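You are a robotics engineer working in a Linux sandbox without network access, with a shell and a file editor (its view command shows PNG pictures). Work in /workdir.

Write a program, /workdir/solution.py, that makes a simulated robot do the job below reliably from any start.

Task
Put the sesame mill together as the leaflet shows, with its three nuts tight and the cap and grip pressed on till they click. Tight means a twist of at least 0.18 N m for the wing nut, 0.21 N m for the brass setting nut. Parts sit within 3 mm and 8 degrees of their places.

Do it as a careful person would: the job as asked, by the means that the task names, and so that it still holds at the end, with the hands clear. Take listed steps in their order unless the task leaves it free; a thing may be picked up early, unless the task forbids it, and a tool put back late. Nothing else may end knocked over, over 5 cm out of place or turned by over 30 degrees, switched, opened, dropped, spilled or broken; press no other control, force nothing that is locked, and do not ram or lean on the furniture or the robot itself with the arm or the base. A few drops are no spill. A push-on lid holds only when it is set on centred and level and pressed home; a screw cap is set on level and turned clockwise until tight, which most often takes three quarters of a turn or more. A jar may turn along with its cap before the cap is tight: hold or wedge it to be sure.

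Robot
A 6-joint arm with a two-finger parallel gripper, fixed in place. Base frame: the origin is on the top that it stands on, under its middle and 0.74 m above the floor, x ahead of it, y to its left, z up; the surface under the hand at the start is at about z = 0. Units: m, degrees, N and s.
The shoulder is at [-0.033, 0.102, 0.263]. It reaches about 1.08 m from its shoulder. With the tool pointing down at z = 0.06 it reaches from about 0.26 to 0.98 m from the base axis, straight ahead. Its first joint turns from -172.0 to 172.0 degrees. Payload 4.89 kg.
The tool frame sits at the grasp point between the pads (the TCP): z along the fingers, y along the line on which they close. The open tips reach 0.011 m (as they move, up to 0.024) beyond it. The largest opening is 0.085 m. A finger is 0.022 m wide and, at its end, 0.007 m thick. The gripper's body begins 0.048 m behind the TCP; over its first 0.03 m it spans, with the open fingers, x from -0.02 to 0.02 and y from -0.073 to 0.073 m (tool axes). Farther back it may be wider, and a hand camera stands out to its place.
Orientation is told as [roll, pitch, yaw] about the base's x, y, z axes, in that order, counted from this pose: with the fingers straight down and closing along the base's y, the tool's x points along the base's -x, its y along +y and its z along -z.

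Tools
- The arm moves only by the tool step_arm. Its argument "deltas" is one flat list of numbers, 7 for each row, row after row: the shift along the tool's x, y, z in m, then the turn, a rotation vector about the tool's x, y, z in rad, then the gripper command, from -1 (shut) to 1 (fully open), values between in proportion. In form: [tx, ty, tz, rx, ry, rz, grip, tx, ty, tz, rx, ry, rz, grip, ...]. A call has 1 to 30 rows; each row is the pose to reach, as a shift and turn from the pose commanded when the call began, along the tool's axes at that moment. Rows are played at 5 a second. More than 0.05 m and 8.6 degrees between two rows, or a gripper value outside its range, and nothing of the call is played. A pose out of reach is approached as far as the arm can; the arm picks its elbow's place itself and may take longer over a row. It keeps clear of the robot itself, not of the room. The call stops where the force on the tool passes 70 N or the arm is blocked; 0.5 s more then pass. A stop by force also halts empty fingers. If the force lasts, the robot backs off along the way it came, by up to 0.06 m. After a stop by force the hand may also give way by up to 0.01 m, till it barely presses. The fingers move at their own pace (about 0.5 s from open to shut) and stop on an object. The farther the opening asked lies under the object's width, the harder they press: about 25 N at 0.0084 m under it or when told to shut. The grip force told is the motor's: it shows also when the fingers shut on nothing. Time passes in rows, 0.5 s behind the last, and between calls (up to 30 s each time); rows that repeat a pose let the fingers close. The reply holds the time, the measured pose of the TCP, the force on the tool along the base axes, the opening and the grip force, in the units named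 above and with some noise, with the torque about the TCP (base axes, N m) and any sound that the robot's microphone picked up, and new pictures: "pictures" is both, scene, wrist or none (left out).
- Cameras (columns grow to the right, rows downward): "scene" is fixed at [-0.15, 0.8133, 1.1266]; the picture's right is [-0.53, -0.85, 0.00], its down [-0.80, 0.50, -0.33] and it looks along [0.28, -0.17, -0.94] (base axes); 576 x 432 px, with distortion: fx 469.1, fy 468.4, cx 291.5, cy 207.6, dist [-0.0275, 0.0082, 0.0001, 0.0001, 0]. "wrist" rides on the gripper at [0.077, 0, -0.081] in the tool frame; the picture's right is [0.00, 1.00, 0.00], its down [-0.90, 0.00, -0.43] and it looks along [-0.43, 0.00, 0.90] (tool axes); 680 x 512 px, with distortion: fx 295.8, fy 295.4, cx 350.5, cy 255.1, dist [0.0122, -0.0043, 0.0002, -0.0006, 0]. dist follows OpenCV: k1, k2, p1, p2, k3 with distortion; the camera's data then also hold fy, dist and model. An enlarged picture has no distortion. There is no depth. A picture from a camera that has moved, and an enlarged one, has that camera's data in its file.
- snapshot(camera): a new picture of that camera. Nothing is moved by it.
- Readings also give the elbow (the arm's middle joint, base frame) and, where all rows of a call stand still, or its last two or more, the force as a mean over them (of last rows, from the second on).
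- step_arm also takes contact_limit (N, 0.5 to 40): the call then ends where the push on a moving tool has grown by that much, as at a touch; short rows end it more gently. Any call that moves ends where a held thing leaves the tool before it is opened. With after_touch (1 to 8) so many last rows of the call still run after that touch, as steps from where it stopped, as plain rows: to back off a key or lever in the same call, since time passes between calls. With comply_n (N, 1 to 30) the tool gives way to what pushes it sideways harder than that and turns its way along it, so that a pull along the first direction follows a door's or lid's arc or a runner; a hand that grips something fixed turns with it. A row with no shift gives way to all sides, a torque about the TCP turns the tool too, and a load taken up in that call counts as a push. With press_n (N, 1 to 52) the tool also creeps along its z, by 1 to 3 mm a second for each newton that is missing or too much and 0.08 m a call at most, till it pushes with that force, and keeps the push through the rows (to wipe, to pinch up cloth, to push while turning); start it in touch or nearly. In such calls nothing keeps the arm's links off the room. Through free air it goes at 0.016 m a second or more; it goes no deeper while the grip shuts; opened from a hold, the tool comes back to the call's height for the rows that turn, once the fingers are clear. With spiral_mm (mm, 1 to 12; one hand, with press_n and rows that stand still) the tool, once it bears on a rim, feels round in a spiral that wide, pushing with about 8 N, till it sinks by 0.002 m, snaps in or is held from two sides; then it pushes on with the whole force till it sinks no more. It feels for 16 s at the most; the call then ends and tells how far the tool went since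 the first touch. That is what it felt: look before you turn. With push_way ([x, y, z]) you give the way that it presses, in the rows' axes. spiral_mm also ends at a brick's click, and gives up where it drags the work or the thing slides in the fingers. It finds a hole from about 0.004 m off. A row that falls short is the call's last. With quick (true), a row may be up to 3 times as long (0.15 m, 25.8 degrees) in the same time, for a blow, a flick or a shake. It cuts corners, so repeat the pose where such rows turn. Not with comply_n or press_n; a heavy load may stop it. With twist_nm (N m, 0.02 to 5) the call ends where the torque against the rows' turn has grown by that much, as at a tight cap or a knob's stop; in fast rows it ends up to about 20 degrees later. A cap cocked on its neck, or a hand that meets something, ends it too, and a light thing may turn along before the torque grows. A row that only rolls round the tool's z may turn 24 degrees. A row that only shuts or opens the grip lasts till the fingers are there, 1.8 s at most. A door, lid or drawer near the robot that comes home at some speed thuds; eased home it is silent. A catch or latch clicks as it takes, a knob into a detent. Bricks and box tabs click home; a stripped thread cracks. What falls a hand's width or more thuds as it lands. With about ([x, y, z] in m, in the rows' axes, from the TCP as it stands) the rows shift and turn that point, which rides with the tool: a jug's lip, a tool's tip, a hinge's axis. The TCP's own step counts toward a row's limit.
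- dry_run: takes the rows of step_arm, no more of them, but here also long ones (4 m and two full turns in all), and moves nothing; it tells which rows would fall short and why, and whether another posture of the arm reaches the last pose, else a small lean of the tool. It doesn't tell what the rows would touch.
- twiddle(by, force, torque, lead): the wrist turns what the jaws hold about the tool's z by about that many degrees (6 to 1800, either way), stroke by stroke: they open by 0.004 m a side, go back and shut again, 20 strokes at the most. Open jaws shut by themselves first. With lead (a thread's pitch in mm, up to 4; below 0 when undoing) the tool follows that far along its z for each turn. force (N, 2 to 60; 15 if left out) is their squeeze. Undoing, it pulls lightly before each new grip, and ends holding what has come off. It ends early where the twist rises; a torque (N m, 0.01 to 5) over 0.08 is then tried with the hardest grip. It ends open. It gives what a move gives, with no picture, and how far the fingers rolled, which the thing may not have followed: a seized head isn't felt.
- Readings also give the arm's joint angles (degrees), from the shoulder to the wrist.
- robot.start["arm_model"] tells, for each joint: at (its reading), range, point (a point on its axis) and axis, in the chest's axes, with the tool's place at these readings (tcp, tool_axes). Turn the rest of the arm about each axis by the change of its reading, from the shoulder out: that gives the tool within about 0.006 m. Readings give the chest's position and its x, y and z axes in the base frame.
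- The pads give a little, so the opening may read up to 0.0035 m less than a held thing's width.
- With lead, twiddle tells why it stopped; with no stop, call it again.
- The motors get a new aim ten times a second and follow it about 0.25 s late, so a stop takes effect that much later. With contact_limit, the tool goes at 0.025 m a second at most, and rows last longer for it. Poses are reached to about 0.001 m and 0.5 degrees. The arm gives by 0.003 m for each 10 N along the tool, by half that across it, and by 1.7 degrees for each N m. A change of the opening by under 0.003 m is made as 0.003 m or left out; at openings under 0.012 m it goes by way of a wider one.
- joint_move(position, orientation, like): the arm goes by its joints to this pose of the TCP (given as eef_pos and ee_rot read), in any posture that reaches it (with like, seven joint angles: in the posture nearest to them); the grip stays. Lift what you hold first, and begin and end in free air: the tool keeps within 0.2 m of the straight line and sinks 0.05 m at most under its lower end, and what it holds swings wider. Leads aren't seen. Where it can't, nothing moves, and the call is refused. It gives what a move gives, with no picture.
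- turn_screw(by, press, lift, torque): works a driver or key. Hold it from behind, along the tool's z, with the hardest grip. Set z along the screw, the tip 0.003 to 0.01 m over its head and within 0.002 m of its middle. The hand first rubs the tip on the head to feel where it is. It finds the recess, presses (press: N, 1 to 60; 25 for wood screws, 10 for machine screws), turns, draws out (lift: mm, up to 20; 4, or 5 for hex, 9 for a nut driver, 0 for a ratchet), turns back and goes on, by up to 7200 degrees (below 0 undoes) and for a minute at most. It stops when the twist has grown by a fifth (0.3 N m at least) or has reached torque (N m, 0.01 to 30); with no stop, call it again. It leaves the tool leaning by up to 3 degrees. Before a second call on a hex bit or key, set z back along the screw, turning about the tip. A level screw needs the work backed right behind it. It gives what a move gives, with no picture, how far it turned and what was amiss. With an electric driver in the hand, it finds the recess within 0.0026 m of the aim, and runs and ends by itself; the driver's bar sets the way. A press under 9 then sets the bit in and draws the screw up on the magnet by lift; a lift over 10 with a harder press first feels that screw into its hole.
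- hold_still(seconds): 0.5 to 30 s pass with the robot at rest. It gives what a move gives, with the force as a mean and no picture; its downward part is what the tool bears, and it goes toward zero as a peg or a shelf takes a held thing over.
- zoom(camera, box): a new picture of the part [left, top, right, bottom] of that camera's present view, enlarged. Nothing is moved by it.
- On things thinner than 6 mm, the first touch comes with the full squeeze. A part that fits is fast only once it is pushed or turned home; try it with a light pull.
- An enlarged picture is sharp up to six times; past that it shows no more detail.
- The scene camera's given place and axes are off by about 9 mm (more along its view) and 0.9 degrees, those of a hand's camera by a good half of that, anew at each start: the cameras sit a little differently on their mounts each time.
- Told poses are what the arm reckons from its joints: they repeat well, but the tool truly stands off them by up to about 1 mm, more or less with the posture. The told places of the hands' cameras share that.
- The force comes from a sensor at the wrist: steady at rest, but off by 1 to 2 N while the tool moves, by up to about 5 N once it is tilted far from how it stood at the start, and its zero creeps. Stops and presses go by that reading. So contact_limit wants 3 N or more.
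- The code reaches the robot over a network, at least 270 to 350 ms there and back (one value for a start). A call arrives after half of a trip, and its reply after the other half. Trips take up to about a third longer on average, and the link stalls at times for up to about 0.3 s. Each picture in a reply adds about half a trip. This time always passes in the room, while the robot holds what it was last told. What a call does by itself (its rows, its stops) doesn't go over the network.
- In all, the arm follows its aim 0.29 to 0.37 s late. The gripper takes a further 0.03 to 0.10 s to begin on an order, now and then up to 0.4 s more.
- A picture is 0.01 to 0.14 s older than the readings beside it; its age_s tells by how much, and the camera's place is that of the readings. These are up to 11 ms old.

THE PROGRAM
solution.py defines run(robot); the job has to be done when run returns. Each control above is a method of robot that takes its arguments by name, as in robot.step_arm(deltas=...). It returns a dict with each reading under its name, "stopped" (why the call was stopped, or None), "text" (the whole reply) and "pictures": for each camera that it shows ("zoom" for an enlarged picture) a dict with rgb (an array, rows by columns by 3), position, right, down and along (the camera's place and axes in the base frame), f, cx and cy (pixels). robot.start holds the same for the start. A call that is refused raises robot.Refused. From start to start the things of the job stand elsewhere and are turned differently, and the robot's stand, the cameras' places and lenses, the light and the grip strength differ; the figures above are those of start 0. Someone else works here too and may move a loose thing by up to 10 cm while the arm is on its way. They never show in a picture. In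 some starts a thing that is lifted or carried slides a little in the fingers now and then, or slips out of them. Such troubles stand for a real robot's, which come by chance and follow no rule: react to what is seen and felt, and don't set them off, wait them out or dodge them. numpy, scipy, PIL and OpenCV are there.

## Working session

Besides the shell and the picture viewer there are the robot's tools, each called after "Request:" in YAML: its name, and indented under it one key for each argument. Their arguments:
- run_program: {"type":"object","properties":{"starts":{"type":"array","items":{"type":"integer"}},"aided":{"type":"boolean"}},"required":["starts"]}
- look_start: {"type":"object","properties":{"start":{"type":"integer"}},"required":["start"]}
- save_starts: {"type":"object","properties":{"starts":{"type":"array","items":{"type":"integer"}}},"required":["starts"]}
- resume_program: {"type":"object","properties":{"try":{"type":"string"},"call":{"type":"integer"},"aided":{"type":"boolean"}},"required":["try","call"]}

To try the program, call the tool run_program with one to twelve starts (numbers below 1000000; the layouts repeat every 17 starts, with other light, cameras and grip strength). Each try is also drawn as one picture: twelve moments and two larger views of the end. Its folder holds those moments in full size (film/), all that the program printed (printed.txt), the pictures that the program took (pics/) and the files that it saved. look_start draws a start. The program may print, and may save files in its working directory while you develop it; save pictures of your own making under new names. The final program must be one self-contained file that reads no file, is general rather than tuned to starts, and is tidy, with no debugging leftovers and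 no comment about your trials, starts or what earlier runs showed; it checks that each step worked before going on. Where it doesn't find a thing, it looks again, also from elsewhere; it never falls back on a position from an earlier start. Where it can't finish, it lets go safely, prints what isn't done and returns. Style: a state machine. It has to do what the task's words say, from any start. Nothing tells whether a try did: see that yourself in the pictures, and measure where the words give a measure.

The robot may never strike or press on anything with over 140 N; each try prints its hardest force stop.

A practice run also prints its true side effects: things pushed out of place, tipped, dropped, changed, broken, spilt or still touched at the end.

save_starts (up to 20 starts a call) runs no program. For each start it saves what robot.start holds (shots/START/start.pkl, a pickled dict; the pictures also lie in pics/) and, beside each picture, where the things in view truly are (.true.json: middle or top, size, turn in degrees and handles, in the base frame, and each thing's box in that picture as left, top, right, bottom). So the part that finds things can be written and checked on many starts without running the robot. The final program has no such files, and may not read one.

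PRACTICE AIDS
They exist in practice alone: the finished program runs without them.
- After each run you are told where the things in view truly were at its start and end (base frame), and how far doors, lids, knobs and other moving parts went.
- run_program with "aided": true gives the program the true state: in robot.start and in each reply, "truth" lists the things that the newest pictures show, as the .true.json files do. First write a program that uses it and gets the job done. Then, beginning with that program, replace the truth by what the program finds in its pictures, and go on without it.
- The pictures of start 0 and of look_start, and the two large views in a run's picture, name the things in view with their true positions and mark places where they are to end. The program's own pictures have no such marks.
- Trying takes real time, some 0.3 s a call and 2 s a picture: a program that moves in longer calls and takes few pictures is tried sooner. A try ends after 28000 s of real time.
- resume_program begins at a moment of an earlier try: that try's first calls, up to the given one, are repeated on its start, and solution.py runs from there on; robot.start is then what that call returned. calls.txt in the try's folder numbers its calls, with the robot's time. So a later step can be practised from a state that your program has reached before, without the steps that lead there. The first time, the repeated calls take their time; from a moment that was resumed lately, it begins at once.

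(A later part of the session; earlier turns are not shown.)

View /workdir/tmp/a.png

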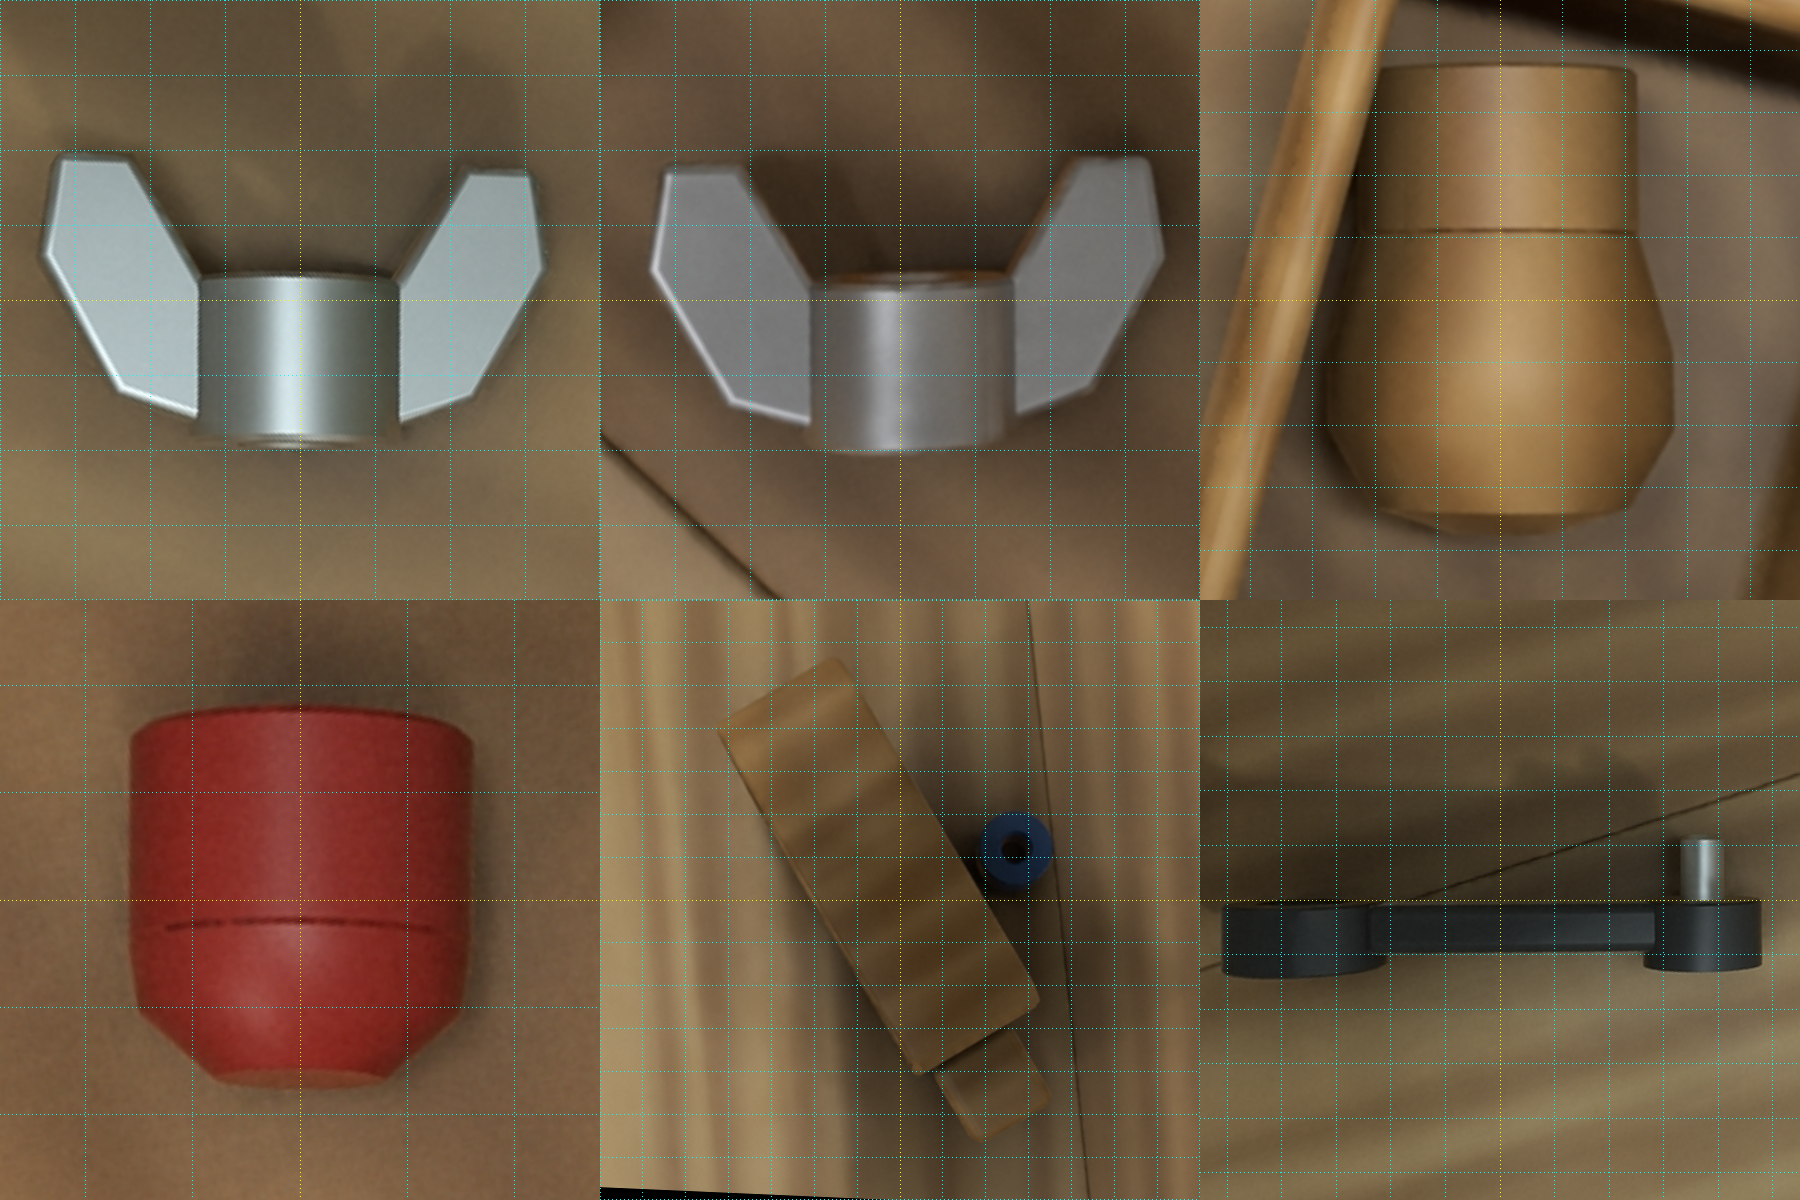

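```bash
cd /workdir; ls; cat build.sh; wc -l src/*; cat src/a_geom.py
```

```text
__pycache__
ba.py
build.sh
cal.py
core.py
dev_base.py
dev_drop.py
dev_probe.py
dev_reach.py
dev_survey.py
dev_x.py
dev_y.py
devlib.py
fit0.py
lib0.py
mont.py
pics
rect.py
rep.py
runs
sheet.py
shots
solution.py
src
src_025
src_old1
start0
stats.py
t1.py
t10.py
t11.py
t12.py
t13.py
t14.py
t15.py
t16.py
t2.py
t3.py
t4.py
t5.py
t6.py
t7.py
t8.py
t9.py
tmp
#!/bin/bash
# usage: build.sh [extra dev files]
cd /workdir; cat src/[a-h]_*.py > core.py; cat core.py "$@" > solution.py; python3 -m py_compile solution.py
  346 src/a_geom.py
  278 src/b_vision.py
  194 src/c_arm.py
  212 src/d_scene.py
  125 src/e_parts.py
  179 src/f_hand.py
   98 src/g_fit.py
  190 src/h_job.py
 1622 total
"""Puts the sesame mill together as its leaflet shows.

Lengths are in mm and angles in degrees. A pose is a 4 x 4 matrix in the robot's base frame.
"""
from functools import cached_property, lru_cache
from typing import NamedTuple

import cv2
import numpy as np
from scipy.optimize import least_squares
from scipy.spatial.distance import cdist
from scipy.spatial.transform import Rotation

# ---------------------------------------------------------------- poses

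UP = np.array([0.0, 0.0, 1.0])
FINGERS_DOWN = np.diag([-1.0, 1.0, -1.0, 1.0])


def shift(x=0.0, y=0.0, z=0.0):
    pose = np.eye(4)
    pose[:3, 3] = x, y, z
    return pose


def turn(x=0.0, y=0.0, z=0.0):
    """The pose turned by this rotation vector."""
    pose = np.eye(4)
    pose[:3, :3] = cv2.Rodrigues(np.radians([x, y, z], dtype=float))[0]
    return pose


def upright(x, y, z=0.0, yaw=0.0):
    return shift(x, y, z) @ turn(z=yaw)


def inverse(pose):
    back = np.eye(4)
    back[:3, :3] = pose[:3, :3].T
    back[:3, 3] = -pose[:3, :3].T @ pose[:3, 3]
    return back


def carry(pose, points):
    return np.asarray(points, float) @ pose[:3, :3].T + pose[:3, 3]


def turn_vector(pose):
    return np.degrees(Rotation.from_matrix(pose[:3, :3]).as_rotvec())


def yaw_of(pose):
    return np.degrees(np.arctan2(pose[1, 0], pose[0, 0]))


def tilt_of(pose):
    return np.degrees(np.arccos(np.clip(pose[2, 2], -1, 1)))


def wrap(angle, period=360.0):
    return (angle + period / 2) % period - period / 2


def heading(angle):
    return np.array([np.cos(np.radians(angle)), np.sin(np.radians(angle)), 0.0])


def bearing(vector):
    return np.degrees(np.arctan2(vector[1], vector[0]))


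def length(vector):
    return np.linalg.norm(vector, axis=-1)


def apart(one, other):
    """Level distance between two poses."""
    return length(one[:2, 3] - other[:2, 3])


# ---------------------------------------------------------------- shapes

def oblong(x0, x1, y0, y1):
    return [(x0, y0), (x1, y0), (x1, y1), (x0, y1)]


def hexagon(across_flats):
    return [tuple(heading(30 + 60 * k)[:2] * across_flats / np.sqrt(3)) for k in range(6)]


class Shape:
    """A thing's solid, and the edges that show in a picture of it, in its own frame (z up from its foot).

    period is the turn about z after which it looks the same; 0 for a round thing.
    """

    def __init__(self, pitch, period=0):
        self.pitch, self.period = pitch, period
        self.points, self.tangents = np.zeros((0, 3)), np.zeros((0, 3))
        self.lathes, self.blocks, self.walls = [], [], []

    def _add(self, points, tangents):
        self.points, self.tangents = np.vstack([self.points, points]), np.vstack([self.tangents, tangents])
        return self

    def ring(self, radius, z, at=(0, 0), span=(0, 360)):
        count = max(int(np.radians(span[1] - span[0]) * radius / self.pitch), int((span[1] - span[0]) / 30), 2)
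        angle = np.radians(span[0] + (np.arange(count) + 0.5) * (span[1] - span[0]) / count)
        cos, sin = np.cos(angle), np.sin(angle)
        return self._add(np.c_[at[0] + radius * cos, at[1] + radius * sin, z + 0 * cos], np.c_[-sin, cos, 0 * cos])

    def line(self, start, end):
        start, span = np.array(start, float), np.subtract(end, start)
        count = max(round(length(span) / self.pitch), 2)
        along = (np.arange(count)[:, None] + 0.5) / count
        return self._add(start + span * along, np.tile(span / length(span), (count, 1)))

    def outline(self, corners, z):
        for start, end in zip(corners, corners[1:] + corners[:1]):
            self.line((*start, z), (*end, z))
        return self

    def lathe(self, profile, at=(0, 0), bore=0.0, silhouette=True):
        """A turned solid; profile lists (radius, z) from the foot up, bore is a radius or such a list."""
        radii, heights = np.array(profile, float).T
        bores = np.array([(bore, 0)] if np.isscalar(bore) else bore, float).T
        self.lathes.append((np.array(at, float), radii, heights, bores))
        for (r0, z0), (r1, z1) in zip(profile, profile[1:]):
            if silhouette and z1 - z0 > 1:
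                count = max(round((z1 - z0) / self.pitch), 2)
                for part in (np.arange(count) + 0.5) / count:
                    self.walls.append((*at, r0 + (r1 - r0) * part, z0 + (z1 - z0) * part, (r1 - r0) / (z1 - z0)))
        return self

    def block(self, x0, x1, y0, y1, z0, z1):
        self.blocks.append((np.array([x0 + x1, y0 + y1, z0 + z1]) / 2, np.abs([x1 - x0, y1 - y0, z1 - z0]) / 2))
        return self

    def contains(self, points, skin=0.0):
        """Which points lie in the solid, at least skin under its surface."""
        inside = np.zeros(points.shape[:-1], bool)
        z = points[..., 2]
        for at, radii, heights, bores in self.lathes:
            radius = np.hypot(points[..., 0] - at[0], points[..., 1] - at[1])
            bore = np.interp(z, bores[1], bores[0])
            inside |= ((z > heights[0] + skin) & (z < heights[-1] - skin)
                       & (radius < np.interp(z, heights, radii) - skin) & ((radius > bore + skin) | (bore == 0)))
        for middle, half in self.blocks:
            inside |= (np.abs(points - middle) < half - skin).all(-1)
        return inside

    def edges(self, eye):
        """Points and directions of the fixed edges, and of the round walls' outlines as seen from eye."""
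        if not self.walls:
            return self.points, self.tangents
        x, y, radius, z, slope = np.array(self.walls).T
        cos = (radius + slope * (eye[2] - z)) / np.maximum(np.hypot(eye[0] - x, eye[1] - y), 1e-6)
        shown = np.abs(cos) < 0.95
        points, tangents = [self.points], [self.tangents]
        for side in (-1, 1):
            angle = np.arctan2(eye[1] - y, eye[0] - x) + side * np.arccos(np.clip(cos, -1, 1))
            points.append(np.c_[x + radius * np.cos(angle), y + radius * np.sin(angle), z][shown])
            tangents.append(np.c_[slope * np.cos(angle), slope * np.sin(angle), np.ones_like(z)][shown])
        return np.vstack(points), np.vstack(tangents)

    @cached_property
    def bounds(self):
        corners = [middle + side * half for middle, half in self.blocks for side in (-1, 1)]
        for at, radii, heights, _ in self.lathes:
            corners += [(*(at - radii.max()), heights[0]), (*(at + radii.max()), heights[-1])]
        return np.min(corners, 0), np.max(corners, 0)

    @cached_property
    def cloud(self):
        """Points all over the surface, for measuring clearances."""
        points = []
        for at, radii, heights, _ in self.lathes:
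            for z in np.linspace(heights[0], heights[-1], int((heights[-1] - heights[0]) / 6) + 2):
                radius = np.interp(z, heights, radii)
                angles = np.linspace(0, 360, max(int(1.3 * radius), 8), endpoint=False)
                points += [heading(angle) * radius + (*at, z) for angle in angles]
        for middle, half in self.blocks:
            axes = [np.linspace(-size, size, int(size / 3) + 2) for size in half]
            grid = np.stack(np.meshgrid(*axes), -1).reshape(-1, 3)
            points += list(grid[(np.abs(grid) > half - 1e-6).any(1)] + middle)
        return np.array(points)

    @cached_property
    def body(self):
        """Points inside the upper part of the solid, where its colour shows."""
        axes = [np.linspace(low, high, 19) for low, high in zip(*self.bounds)]
        grid = np.stack(np.meshgrid(*axes), -1).reshape(-1, 3)
        grid = grid[self.contains(grid, 1.0)]
        return grid[grid[:, 2] >= np.quantile(grid[:, 2], 0.6)]

    def distance(self, points):
        """Least distance from the points to the blocks of this shape; below 0 inside one."""
        least = np.inf
        for middle, half in self.blocks:
            out = np.abs(points - middle) - half
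            least = np.min(length(np.maximum(out, 0)) + np.minimum(out.max(1), 0), initial=least)
        return least


# The mill's frame lies on the table under the axle; the drawer goes in along +x.
PLATE_TOP, DECK_TOP, STUD_TOP, AXLE_TOP = 8.0, 54.0, 90.0, 168.5
DECK_SIDE, STUD_OFFSET, CRANK_THROW = 82.0, 64.0, 72.0


def mill_shape():
    shape = Shape(3.0, 360)
    shape.block(-49.5, 58, -66, 66, 46, DECK_TOP).block(-33.5, 42, -DECK_SIDE, DECK_SIDE, 46, DECK_TOP)
    shape.block(-124, 64, -60, 60, 0, PLATE_TOP)
    shape.lathe([(4, DECK_TOP), (4, AXLE_TOP)], silhouette=False).ring(3.1, AXLE_TOP)
    shape.line((-49.3, -64, 53.6), (-49.3, 64, 53.6)).line((57.8, -64, 53.6), (57.8, 64, 53.6))
    shape.line((-123.8, -58, 7.7), (-123.8, 58, 7.7))
    for side in (-1, 1):
        shape.block(-48, 56, 27 * side, 42 * side, PLATE_TOP, 46)
        for x in (-33.5, 42):
            shape.lathe([(16, 46), (16, DECK_TOP)], at=(x, 66 * side), silhouette=False)
        shape.lathe([(3, DECK_TOP), (3, STUD_TOP)], at=(0, STUD_OFFSET * side), silhouette=False)
        shape.ring(4.75, 53.4, at=(0, 19 * side)).ring(2.2, STUD_TOP, at=(0, STUD_OFFSET * side))
        shape.line((-32, 81.9 * side, 53.6), (40, 81.9 * side, 53.6))
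        shape.line((-118, 59.8 * side, 7.7), (-55, 59.8 * side, 7.7))
    return shape


def ring_shape(radius, bore, height, pitch=1.2):
    shape = Shape(pitch).lathe([(radius, 0), (radius, height)], bore=bore)
    return shape.ring(radius - 0.2, height - 0.1).ring(bore + 0.5, height - 0.2).ring(radius - 0.1, 0.1)


def drawer_shape():
    """Its frame lies under the middle of the box, with the handle toward -x."""
    shape = Shape(2.5, 360).block(-48, 48, -26, 26, 0, 4).block(-72, -48, -7, 7, 10, 31)
    for side in (-1, 1):
        shape.block(-48, 48, 22 * side, 26 * side, 0, 34).block(44 * side, 48 * side, -26, 26, 0, 34)
        shape.line((-45, 25.6 * side, 33.4), (45, 25.6 * side, 33.4))
        shape.line((-41, 22.2 * side, 33.4), (41, 22.2 * side, 33.4))
        shape.line((47.6 * side, -23, 33.4), (47.6 * side, 23, 33.4))
        shape.line((44.2 * side, -19, 33.4), (44.2 * side, 19, 33.4))
        shape.line((-70, 6.7 * side, 30.5), (-50, 6.7 * side, 30.5))
        shape.line((-46, 25.8 * side, 0.3), (46, 25.8 * side, 0.3))
    return shape.line((-71.6, -5, 30.5), (-71.6, 5, 30.5))


def disc_shape():
    """Its flats face along y."""
    shape = Shape(1.8, 180).lathe([(25, 0), (25, 11.8)], bore=8.7, silhouette=False).ring(8.9, 11.8)
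    for side in (-1, 1):
        shape.block(20 * side, 26 * side, -10, 10, 0, 11.8)
        shape.ring(27.8, 11.8, span=(90 + 90 * side - 60, 90 + 90 * side + 60))
        shape.line((-12, 24.9 * side, 11.8), (12, 24.9 * side, 11.8))
        for angle in (54, 126):
            shape.line(heading(angle) * 11 * side + 11.8 * UP, heading(angle) * 26 * side + 11.8 * UP)
    return shape


def runner_shape():
    """Two flats of its hexagon face along x."""
    shape = Shape(1.6, 60).lathe([(28, 0), (28, 12)]).lathe([(10, 12), (10, 54)])
    shape.lathe([(7, 54), (7, 67)], bore=4.4, silhouette=False)
    shape.ring(27.8, 11.9).ring(9.8, 53.9).ring(4.7, 66.9).outline(hexagon(13.7), 66.9)
    for k in range(6):
        shape.ring(3.7, 11.9, at=heading(60 * k)[:2] * 15)
    return shape


def housing_shape():
    """Its ears lie along x."""
    shape = Shape(2.5, 180).lathe([(35, 0), (35, 31)], bore=[(30, 26), (18, 26.1)])
    shape.lathe([(22, 31), (22, 44)], bore=18).ring(21.8, 43.9).ring(18.2, 43.9).ring(34.8, 30.8)
    for side in (-1, 1):
        shape.block(35 * side, 75 * side, -11, 11, 0, 8).ring(3.8, 7.8, at=(STUD_OFFSET * side, 0))
        shape.line((74.8 * side, -5, 7.8), (74.8 * side, 5, 7.8))
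        for edge in (-10.8, 10.8):
            shape.line((37 * side, edge, 7.8), (68 * side, edge, 7.8))
    return shape


def wing_nut_shape():
    """Its wings lie along x."""
    shape = Shape(0.9, 180).lathe([(7, 0), (7, 11)], bore=3.3).ring(6.8, 11).ring(3.9, 11)
    for side in (-1, 1):
        shape.block(6 * side, 12 * side, -1.7, 1.7, 3, 11).block(11 * side, 17 * side, -1.7, 1.7, 9, 19)
        shape.outline(oblong(11.4 * side, 16.2 * side, -1.5, 1.5), 19)
        for edge in (-1.6, 1.6):
            shape.line((7.2 * side, edge, 11.6), (11.2 * side, edge, 18.6))
    return shape


def hopper_shape():
    shape = Shape(3.0).lathe([(25.5, 0), (25.5, 12), (45, 32)], bore=[(22.7, 12), (42, 32)], silhouette=False)
    return shape.ring(45, 32).ring(42, 32).ring(22.7, 12)


def crank_shape():
    """Its frame lies under the hub, with the arm along +x."""
    end = (CRANK_THROW, 0)
    shape = Shape(1.6, 360).lathe([(14, 0), (14, 12)], bore=8).block(13, 63, -7, 7, 2, 10)
    shape.lathe([(10.5, 0), (10.5, 12)], at=end).lathe([(3.8, 12), (3.8, 24)], at=end, silhouette=False)
    shape.ring(13.8, 11.9).ring(10.3, 11.9, at=end).outline(hexagon(15.3), 11.9)
    return shape.line((15, -6.6, 9.6), (61, -6.6, 9.6)).line((15, 6.6, 9.6), (61, 6.6, 9.6))


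def cap_shape():
    return Shape(1.0).lathe([(8, 0), (8, 10), (7.2, 13.5), (4, 16)]).ring(4, 16).ring(7.9, 10).ring(7.9, 0.1)


def grip_shape():
    shape = Shape(1.5).lathe([(10.5, 0), (10.5, 13), (13.4, 23), (13.4, 28), (9.6, 35)])
    return shape.ring(9.6, 35).ring(13.4, 25).ring(10.4, 0.1)


def setting_nut_shape():
    shape = Shape(1.8).lathe([(9, 0), (9, 4)], silhouette=False).lathe([(15.9, 4), (15.9, 14)], bore=4.4)
    return shape.ring(15.7, 13.9).ring(4.9, 13.8).ring(15.8, 4.1)


MILL = mill_shape()
SHAPES = {
    'drawer': drawer_shape(), 'bush': ring_shape(8, 4.3, 13), 'disc': disc_shape(), 'runner': runner_shape(),
    'housing': housing_shape(), 'spacer': ring_shape(8, 3.3, 12), 'wing nut': wing_nut_shape(),
    'hopper': hopper_shape(), 'crank': crank_shape(), 'collar': ring_shape(11, 4.4, 8),
    'nut': setting_nut_shape(), 'cap': cap_shape(), 'grip': grip_shape()}


def tip_reach(gap):
    """How far the fingertips stand beyond the TCP at this opening."""
    return np.sqrt(57.15 ** 2 - (gap / 2 - 6) ** 2) - 32.85


@lru_cache(maxsize=64)
def hand_shape(gap, whole=True):
    """The fingers at this opening in the tool frame; whole adds the body, the camera and the wrist."""
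    shape, tip, half = Shape(3.0), tip_reach(gap), gap / 2
    for side in (-1, 1):
        shape.block(-11, 11, half * side, (half + 7.5) * side, tip - 38, tip)
        shape.block(-11, 11, half * side, (half + 14) * side, tip - 38, tip - 12)
        shape.block(-19, 19, half * side, (half + 31) * side, tip - 62, tip - 36)
        shape.block(-19, 19, 8 * side, (48 + gap / 3.4) * side, -52, -38)
        shape.block(-20, 20, 0, (62.5 + gap / 8.1) * side, -100, -48)
    if whole:
        shape.block(-38, 38, -38, 38, -150, -78).block(-62, 60, -22, 22, -150, -100)
        shape.block(55, 100, -24, 24, -125, -80).block(-55, 55, -55, 55, -300, -150)
    return shape
```

```bash
cd /workdir; cat src/b_vision.py
```

```text
# ---------------------------------------------------------------- seeing

CAMERA_MOUNT = shift(76.9, 0, -81.8) @ turn(y=-25.47) @ turn(z=90)
CAMERA_SIZE, CAMERA_CENTRE, CAMERA_FOCAL = np.array([680, 512]), np.array([350.5, 255.1]), 295.8


# Tints are log(red / green) and log(blue / green), counted from those of the table.
TINTS = {'table': (0, 0), 'wood': (0.065, -0.13), 'brass': (-0.03, -0.42), 'grey': (-0.18, 0.26), 'red': (0.72, 0.19),
         'blue': (-0.5, 0.67), 'orange': (0.4, -0.45), 'green': (-0.7, 0.1)}


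def colour_of(tints):
    """The name of the nearest colour, for each of the tints."""
    return np.array(list(TINTS))[length(np.asarray(tints)[..., None, :] - list(TINTS.values())).argmin(-1)]


def camera_pose(picture):
    pose = shift(*np.multiply(picture['position'], 1000))
    axes = np.array([picture['right'], picture['down'], picture['along']], float).T
    pose[:3, :3] = Rotation.from_matrix(axes).as_matrix()
    return pose


class View:
    """A picture from the hand's camera, with the pose of the tool and the opening at that moment."""

    def __init__(self, picture, tool_position, gap, mount):
        self.rgb, self.gap, self.mount = picture['rgb'], gap, mount
        self.focal, self.centre = picture['f'], np.array([picture['cx'], picture['cy']])
        self.tool = camera_pose(picture) @ inverse(CAMERA_MOUNT)
        self.tool[:3, 3] = tool_position
        self.size = np.array(self.rgb.shape[1::-1])
        self.image = cv2.GaussianBlur(np.log(self.rgb.astype(np.float32) + 20), (0, 0), 0.8)
        self._fields = {}

    @property
    def camera(self):
        return self.tool @ self.mount

    @cached_property
    def clear(self):
        """1 where the picture is not covered by the fingers."""
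        clear = np.ones(self.rgb.shape[:2], np.float32)
        signs = np.array([(x, y, z) for x in (-1, 1) for y in (-1, 1) for z in (-1, 1)])
        for middle, half in hand_shape(self.gap, whole=False).blocks:
            corners = self.project(carry(self.tool, middle + signs * (half + 1.5))).clip(-5000, 5000)
            cv2.fillConvexPoly(clear, cv2.convexHull(corners.astype(np.int32)), 0.0)
        return clear

    def project(self, points, mount=None):
        local = carry(inverse(self.tool @ (self.mount if mount is None else mount)), points)
        return local[..., :2] / np.maximum(local[..., 2:], 1.0) * self.focal + self.centre

    def scale(self, point):
        """Pixels to the mm at this point."""
        return self.focal / max(carry(inverse(self.camera), point)[2], 20.0)

    def frames(self, pixels, border=3):
        return ((pixels > border) & (pixels < self.size - 1 - border)).all(-1)

    def hidden(self, points, solids):
        """Which points lie out of the picture, or behind the fingers or one of the (shape, pose) solids."""
        rays = self.camera[:3, 3] - points
        steps = np.r_[np.arange(1, 12), np.arange(12, 40, 2), np.arange(40, 260, 4)]
        steps = np.minimum(steps[None, :], 0.9 * length(rays)[:, None])
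        samples = points[:, None] + (rays / length(rays)[:, None])[:, None] * steps[..., None]
        hidden = ~self.frames(self.project(points))
        for shape, pose in [(hand_shape(self.gap, whole=False), self.tool), *solids]:
            local = carry(inverse(pose), samples)
            low, high = shape.bounds
            near = ((local > low) & (local < high)).all(-1)
            inside = np.zeros_like(near)
            inside[near] = shape.contains(local[near], 0.45)
            hidden |= inside.any(1)
        return hidden

    def edges(self, shape, pose, solids=()):
        """The shape's edge points that show here (own frame), and their unit normals in the picture."""
        points, tangents = shape.edges(carry(inverse(pose), self.camera[:3, 3]))
        shown = ~self.hidden(carry(pose, points), [(shape, pose), *solids])
        points, tangents = points[shown], tangents[shown]
        along = self.project(carry(pose, points + 0.1 * tangents)) - self.project(carry(pose, points))
        return points, along[:, ::-1] * (-1, 1) / (length(along)[:, None] + 1e-9)

    def field(self, blur):
        blur = round(max(blur, 0.5) * 2) / 2
        if blur not in self._fields:
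            self._fields[blur] = edge_field(self.image, blur)
        return self._fields[blur]

    def nearest_edges(self, pixels, normals, reach):
        """For each pixel the best edge within reach along its normal: how far off it is, and its strength."""
        offsets = np.arange(-np.ceil(reach) - 1.5, np.ceil(reach) + 1.6, 0.5)
        along = normals[:, ::-1] * (-1, 1)
        grid = (pixels[:, None, None] + normals[:, None, None] * offsets[None, :, None, None]
                + along[:, None, None] * np.array([-1.5, 0, 1.5])[None, None, :, None])
        grid = grid.reshape(len(pixels), -1, 2).astype(np.float32)
        values = cv2.remap(self.image, grid[..., 0], grid[..., 1], cv2.INTER_CUBIC, borderMode=cv2.BORDER_REPLICATE)
        values = values.reshape(len(pixels), len(offsets), 3, 3).mean(2)
        slope = length(values[:, 2:] - values[:, :-2])
        before, here, after, offsets = slope[:, :-2], slope[:, 1:-1], slope[:, 2:], offsets[2:-2]
        peaks = np.where((here >= before) & (here > after), here, 0)
        best = np.argmax(np.sqrt(peaks) * np.exp(-0.8 * (offsets / reach) ** 2), 1)
        rows = np.arange(len(pixels))
        a, b, c = before[rows, best], here[rows, best], after[rows, best]
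        return offsets[best] + np.clip(0.25 * (a - c) / np.minimum(a - 2 * b + c, -1e-9), -0.5, 0.5), peaks[rows, best]

    def tints(self, points):
        """The tints at these points; not a number where the picture doesn't show them or is burnt out."""
        pixels = self.project(points)
        x, y = np.moveaxis(np.round(pixels).astype(int).clip(0, self.size - 1), -1, 0)
        logs = np.log(self.rgb[y, x] + 8.0)
        shown = self.frames(pixels) & (self.clear[y, x] > 0) & (self.rgb[y, x].max(-1) < 252)
        return np.where(shown[..., None], logs[..., ::2] - logs[..., 1:2], np.nan)


def median_tint(views, points):
    tints = np.vstack([view.tints(points) for view in views])
    tints = tints[~np.isnan(tints[:, 0])]
    return np.median(tints, 0) if len(tints) > 8 else None


def edge_field(image, blur):
    """For each pixel, how surely an edge runs there, times the cosine and sine of twice its normal's angle."""
    dx = cv2.Sobel(image, cv2.CV_32F, 1, 0, scale=1 / 8)
    dy = cv2.Sobel(image, cv2.CV_32F, 0, 1, scale=1 / 8)
    xx, yy, xy = (np.einsum('ijk,ijk->ij', a, b) for a, b in ((dx, dx), (dy, dy), (dx, dy)))
    field = np.dstack([xx - yy, 2 * xy]) / (xx + yy + 0.05 ** 2)[..., None]
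    return cv2.GaussianBlur(field, (0, 0), blur)


def doubled(normals):
    return np.c_[normals[:, 0] ** 2 - normals[:, 1] ** 2, 2 * normals[:, 0] * normals[:, 1]]


def scan(views, shape, pose, reach, turns=(0,), solids=(), axes=None):
    """The pose whose edges match best on a grid of shifts along two axes (level ones if left out) and of turns."""
    axes = np.eye(3)[:2] if axes is None else np.array(axes)
    step = max(reach / 16, 0.4)
    grid = np.arange(-reach, reach + step / 2, step)
    shifts = np.stack(np.meshgrid(grid, grid), -1).reshape(-1, 2) @ axes
    best, best_score = pose, -np.inf
    for angle in turns:
        turned, total, count = pose @ turn(z=angle), np.zeros(len(shifts)), 0
        for view in views:
            points, normals = view.edges(shape, turned, solids)
            pixels = view.project(carry(turned, points)[None] + shifts[:, None]).astype(np.float32)
            if len(points):
                field = view.field(0.6 * step * view.scale(pose[:3, 3]))
                found = cv2.remap(field, pixels[..., 0], pixels[..., 1], cv2.INTER_LINEAR)
                total, count = total + np.einsum('ijk,jk->i', found, doubled(normals)), count + len(points)
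        if total.max() / max(count, 30) > best_score:
            best, best_score = shift(*shifts[total.argmax()]) @ turned, total.max() / max(count, 30)
    return best


def edge_score(view, shape, pose, solids):
    """How well the shape's edges match the picture in this pose."""
    points, normals = view.edges(shape, pose, solids)
    x, y = np.round(view.project(carry(pose, points))).astype(int).T
    return np.sum(view.field(0.4 * view.scale(pose[:3, 3]))[y, x] * doubled(normals)) / max(len(points), 30)


def refine(views, shape, model, leeway, reaches=(1.5, 0.8, 0.5), solids=()):
    """Fits a model's numbers to the shape's edges, and tells the share of edge points that then lie on an edge.

    model(numbers) gives the shape's pose and the camera's mount (None: as it is); the numbers start at 0
    and are expected to stay within their leeway.
    """
    numbers, leeway, share = np.zeros(len(leeway)), np.array(leeway, float), 0.0
    for reach in reaches:
        pose, mount = model(numbers)
        pairs, expected = [], 0
        for view in views:
            points, normals = view.edges(shape, pose, solids)
            if len(points):
                pixels, scale = view.project(carry(pose, points), mount), view.scale(pose[:3, 3])
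                offsets, strength = view.nearest_edges(pixels, normals, max(reach * scale, 1.5))
                good, spread = strength > 0.025, max(reach * scale / 3, 0.5)
                targets = pixels + normals * offsets[:, None]
                pairs.append((view, points[good], targets[good], normals[good] / spread))
                expected += len(points)
        if sum(len(pair[1]) for pair in pairs) < 12:
            return numbers, 0.0

        def misses(trial):
            pose, mount = model(trial)
            return np.concatenate([((view.project(carry(pose, points), mount) - targets) * normals).sum(1)
                                   for view, points, targets, normals in pairs])

        def residuals(trial):
            miss = misses(trial)
            return np.r_[np.sign(miss) * np.sqrt(np.log1p(miss ** 2)), trial / leeway]

        numbers = least_squares(residuals, numbers, max_nfev=12, xtol=1e-4, ftol=1e-4).x
        share = np.sum(np.abs(misses(numbers)) < 1.8) / expected
    return numbers, share


def fit_upright(views, shape, pose, reach=0.0, turns=(0,), solids=(), rise=0.01):
    """Where an upright thing stands near pose, and how well it matches there."""
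    if reach:
        pose = scan(views, shape, pose, reach, turns, solids)

    def model(n):
        return shift(*n[:3]) @ pose @ turn(z=n[3]), None

    numbers, share = refine(views, shape, model, (3, 3, rise, 10 if shape.period else 0.01), solids=solids)
    return model(numbers)[0], share


class Plan:
    """Pictures laid onto level planes, on a grid in the frame of origin, to search for a shape's level edges."""

    def __init__(self, views, origin, x_range, y_range, cell=1.0):
        self.views, self.origin, self.cell = views, origin, cell
        self.xs, self.ys = np.arange(*x_range, cell), np.arange(*y_range, cell)
        self._layers = {}

    def outside(self, solids):
        """The cells that lie under none of the (shape, pose) solids."""
        covered = np.zeros((len(self.ys), len(self.xs)), np.uint8)
        for shape, pose in solids:
            cells = (carry(inverse(self.origin) @ pose, shape.cloud)[:, :2] - (self.xs[0], self.ys[0])) / self.cell
            for x, y in np.unique(np.round(cells).astype(int), axis=0):
                cv2.circle(covered, (int(x), int(y)), 2, 1, -1)
        covered = cv2.morphologyEx(covered, cv2.MORPH_CLOSE, np.ones((9, 9)))
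        outlines, _ = cv2.findContours(covered, cv2.RETR_EXTERNAL, cv2.CHAIN_APPROX_SIMPLE)
        return cv2.drawContours(covered, outlines, -1, 1, -1) == 0

    def warp(self, view, image, z):
        lens = np.array([[view.focal, 0, view.centre[0]], [0, view.focal, view.centre[1]], [0, 0, 1]])
        grid = np.array([[self.cell, 0, self.xs[0]], [0, self.cell, self.ys[0]], [0, 0, z], [0, 0, 1]])
        mapping = lens @ (inverse(view.camera) @ self.origin)[:3] @ grid
        return cv2.warpPerspective(image, mapping, (len(self.xs), len(self.ys)),
                                   flags=cv2.INTER_LINEAR | cv2.WARP_INVERSE_MAP)

    def layer(self, z):
        """The edge field at this height, as a mean over the pictures that show each cell."""
        if z not in self._layers:
            total, count = 0.0, 0.0
            for view in self.views:
                shown = cv2.erode(self.warp(view, view.clear, z), np.ones((5, 5))) > 0.99
                total = total + edge_field(self.warp(view, view.image, z), 0.7) * shown[..., None]
                count = count + shown
            self._layers[z] = total / np.maximum(count, 1)[..., None].astype(np.float32)
        return self._layers[z]

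    def matches(self, shape, count, mask=None):
        """The poses where the shape's level edges match best, among the cells of mask, each with its score."""
        level = (np.abs(shape.tangents[:, 2]) < 0.01) & (shape.points[:, 2] > 2)
        middle = np.mean(shape.bounds, 0) * (1, 1, 0)
        points, tangents = shape.points[level] - middle, shape.tangents[level]
        radius = length(points[:, :2]).max()
        pool = int(np.clip(radius / self.cell / 14, 1, 8))
        cell, heights = self.cell * pool, np.round(points[:, 2])
        half, steps = int(radius / cell) + 2, int(np.ceil(np.radians(shape.period) * radius / (1.5 * cell))) or 1
        layers = {z: np.pad(cv2.blur(self.layer(z), (pool | 1, pool | 1))[::pool, ::pool] * (pool | 1) ** 0.6,
                            ((half, half), (half, half), (0, 0))).transpose(2, 0, 1).copy() for z in set(heights)}
        xs, ys = self.xs[::pool], self.ys[::pool]
        best, best_yaw = np.full((len(ys), len(xs)), -1.0, np.float32), np.zeros((len(ys), len(xs)))
        for yaw in np.arange(steps) * shape.period / steps:
            cells = np.round(carry(turn(z=yaw), points)[:, :2] / cell).astype(int) + half
            score = np.zeros_like(best)
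            for (x, y), z, weights in zip(cells, heights, -doubled(carry(turn(z=yaw), tangents)) / len(points)):
                for layer, weight in zip(layers[z], weights):
                    cv2.scaleAdd(layer[y:y + len(ys), x:x + len(xs)], weight, score, score)
            best_yaw[score > best] = yaw
            best = np.maximum(best, score)
        if mask is not None:
            best[~mask[::pool, ::pool]] = -1
        found = []
        while len(found) < count and best.max() > 0.03:
            y, x = np.unravel_index(best.argmax(), best.shape)
            found.append((self.origin @ upright(xs[x], ys[y], 0, best_yaw[y, x]) @ shift(*-middle), float(best[y, x])))
            cv2.circle(best, (int(x), int(y)), int(max(10, radius / 3) / cell), -1.0, -1)
        return found
```

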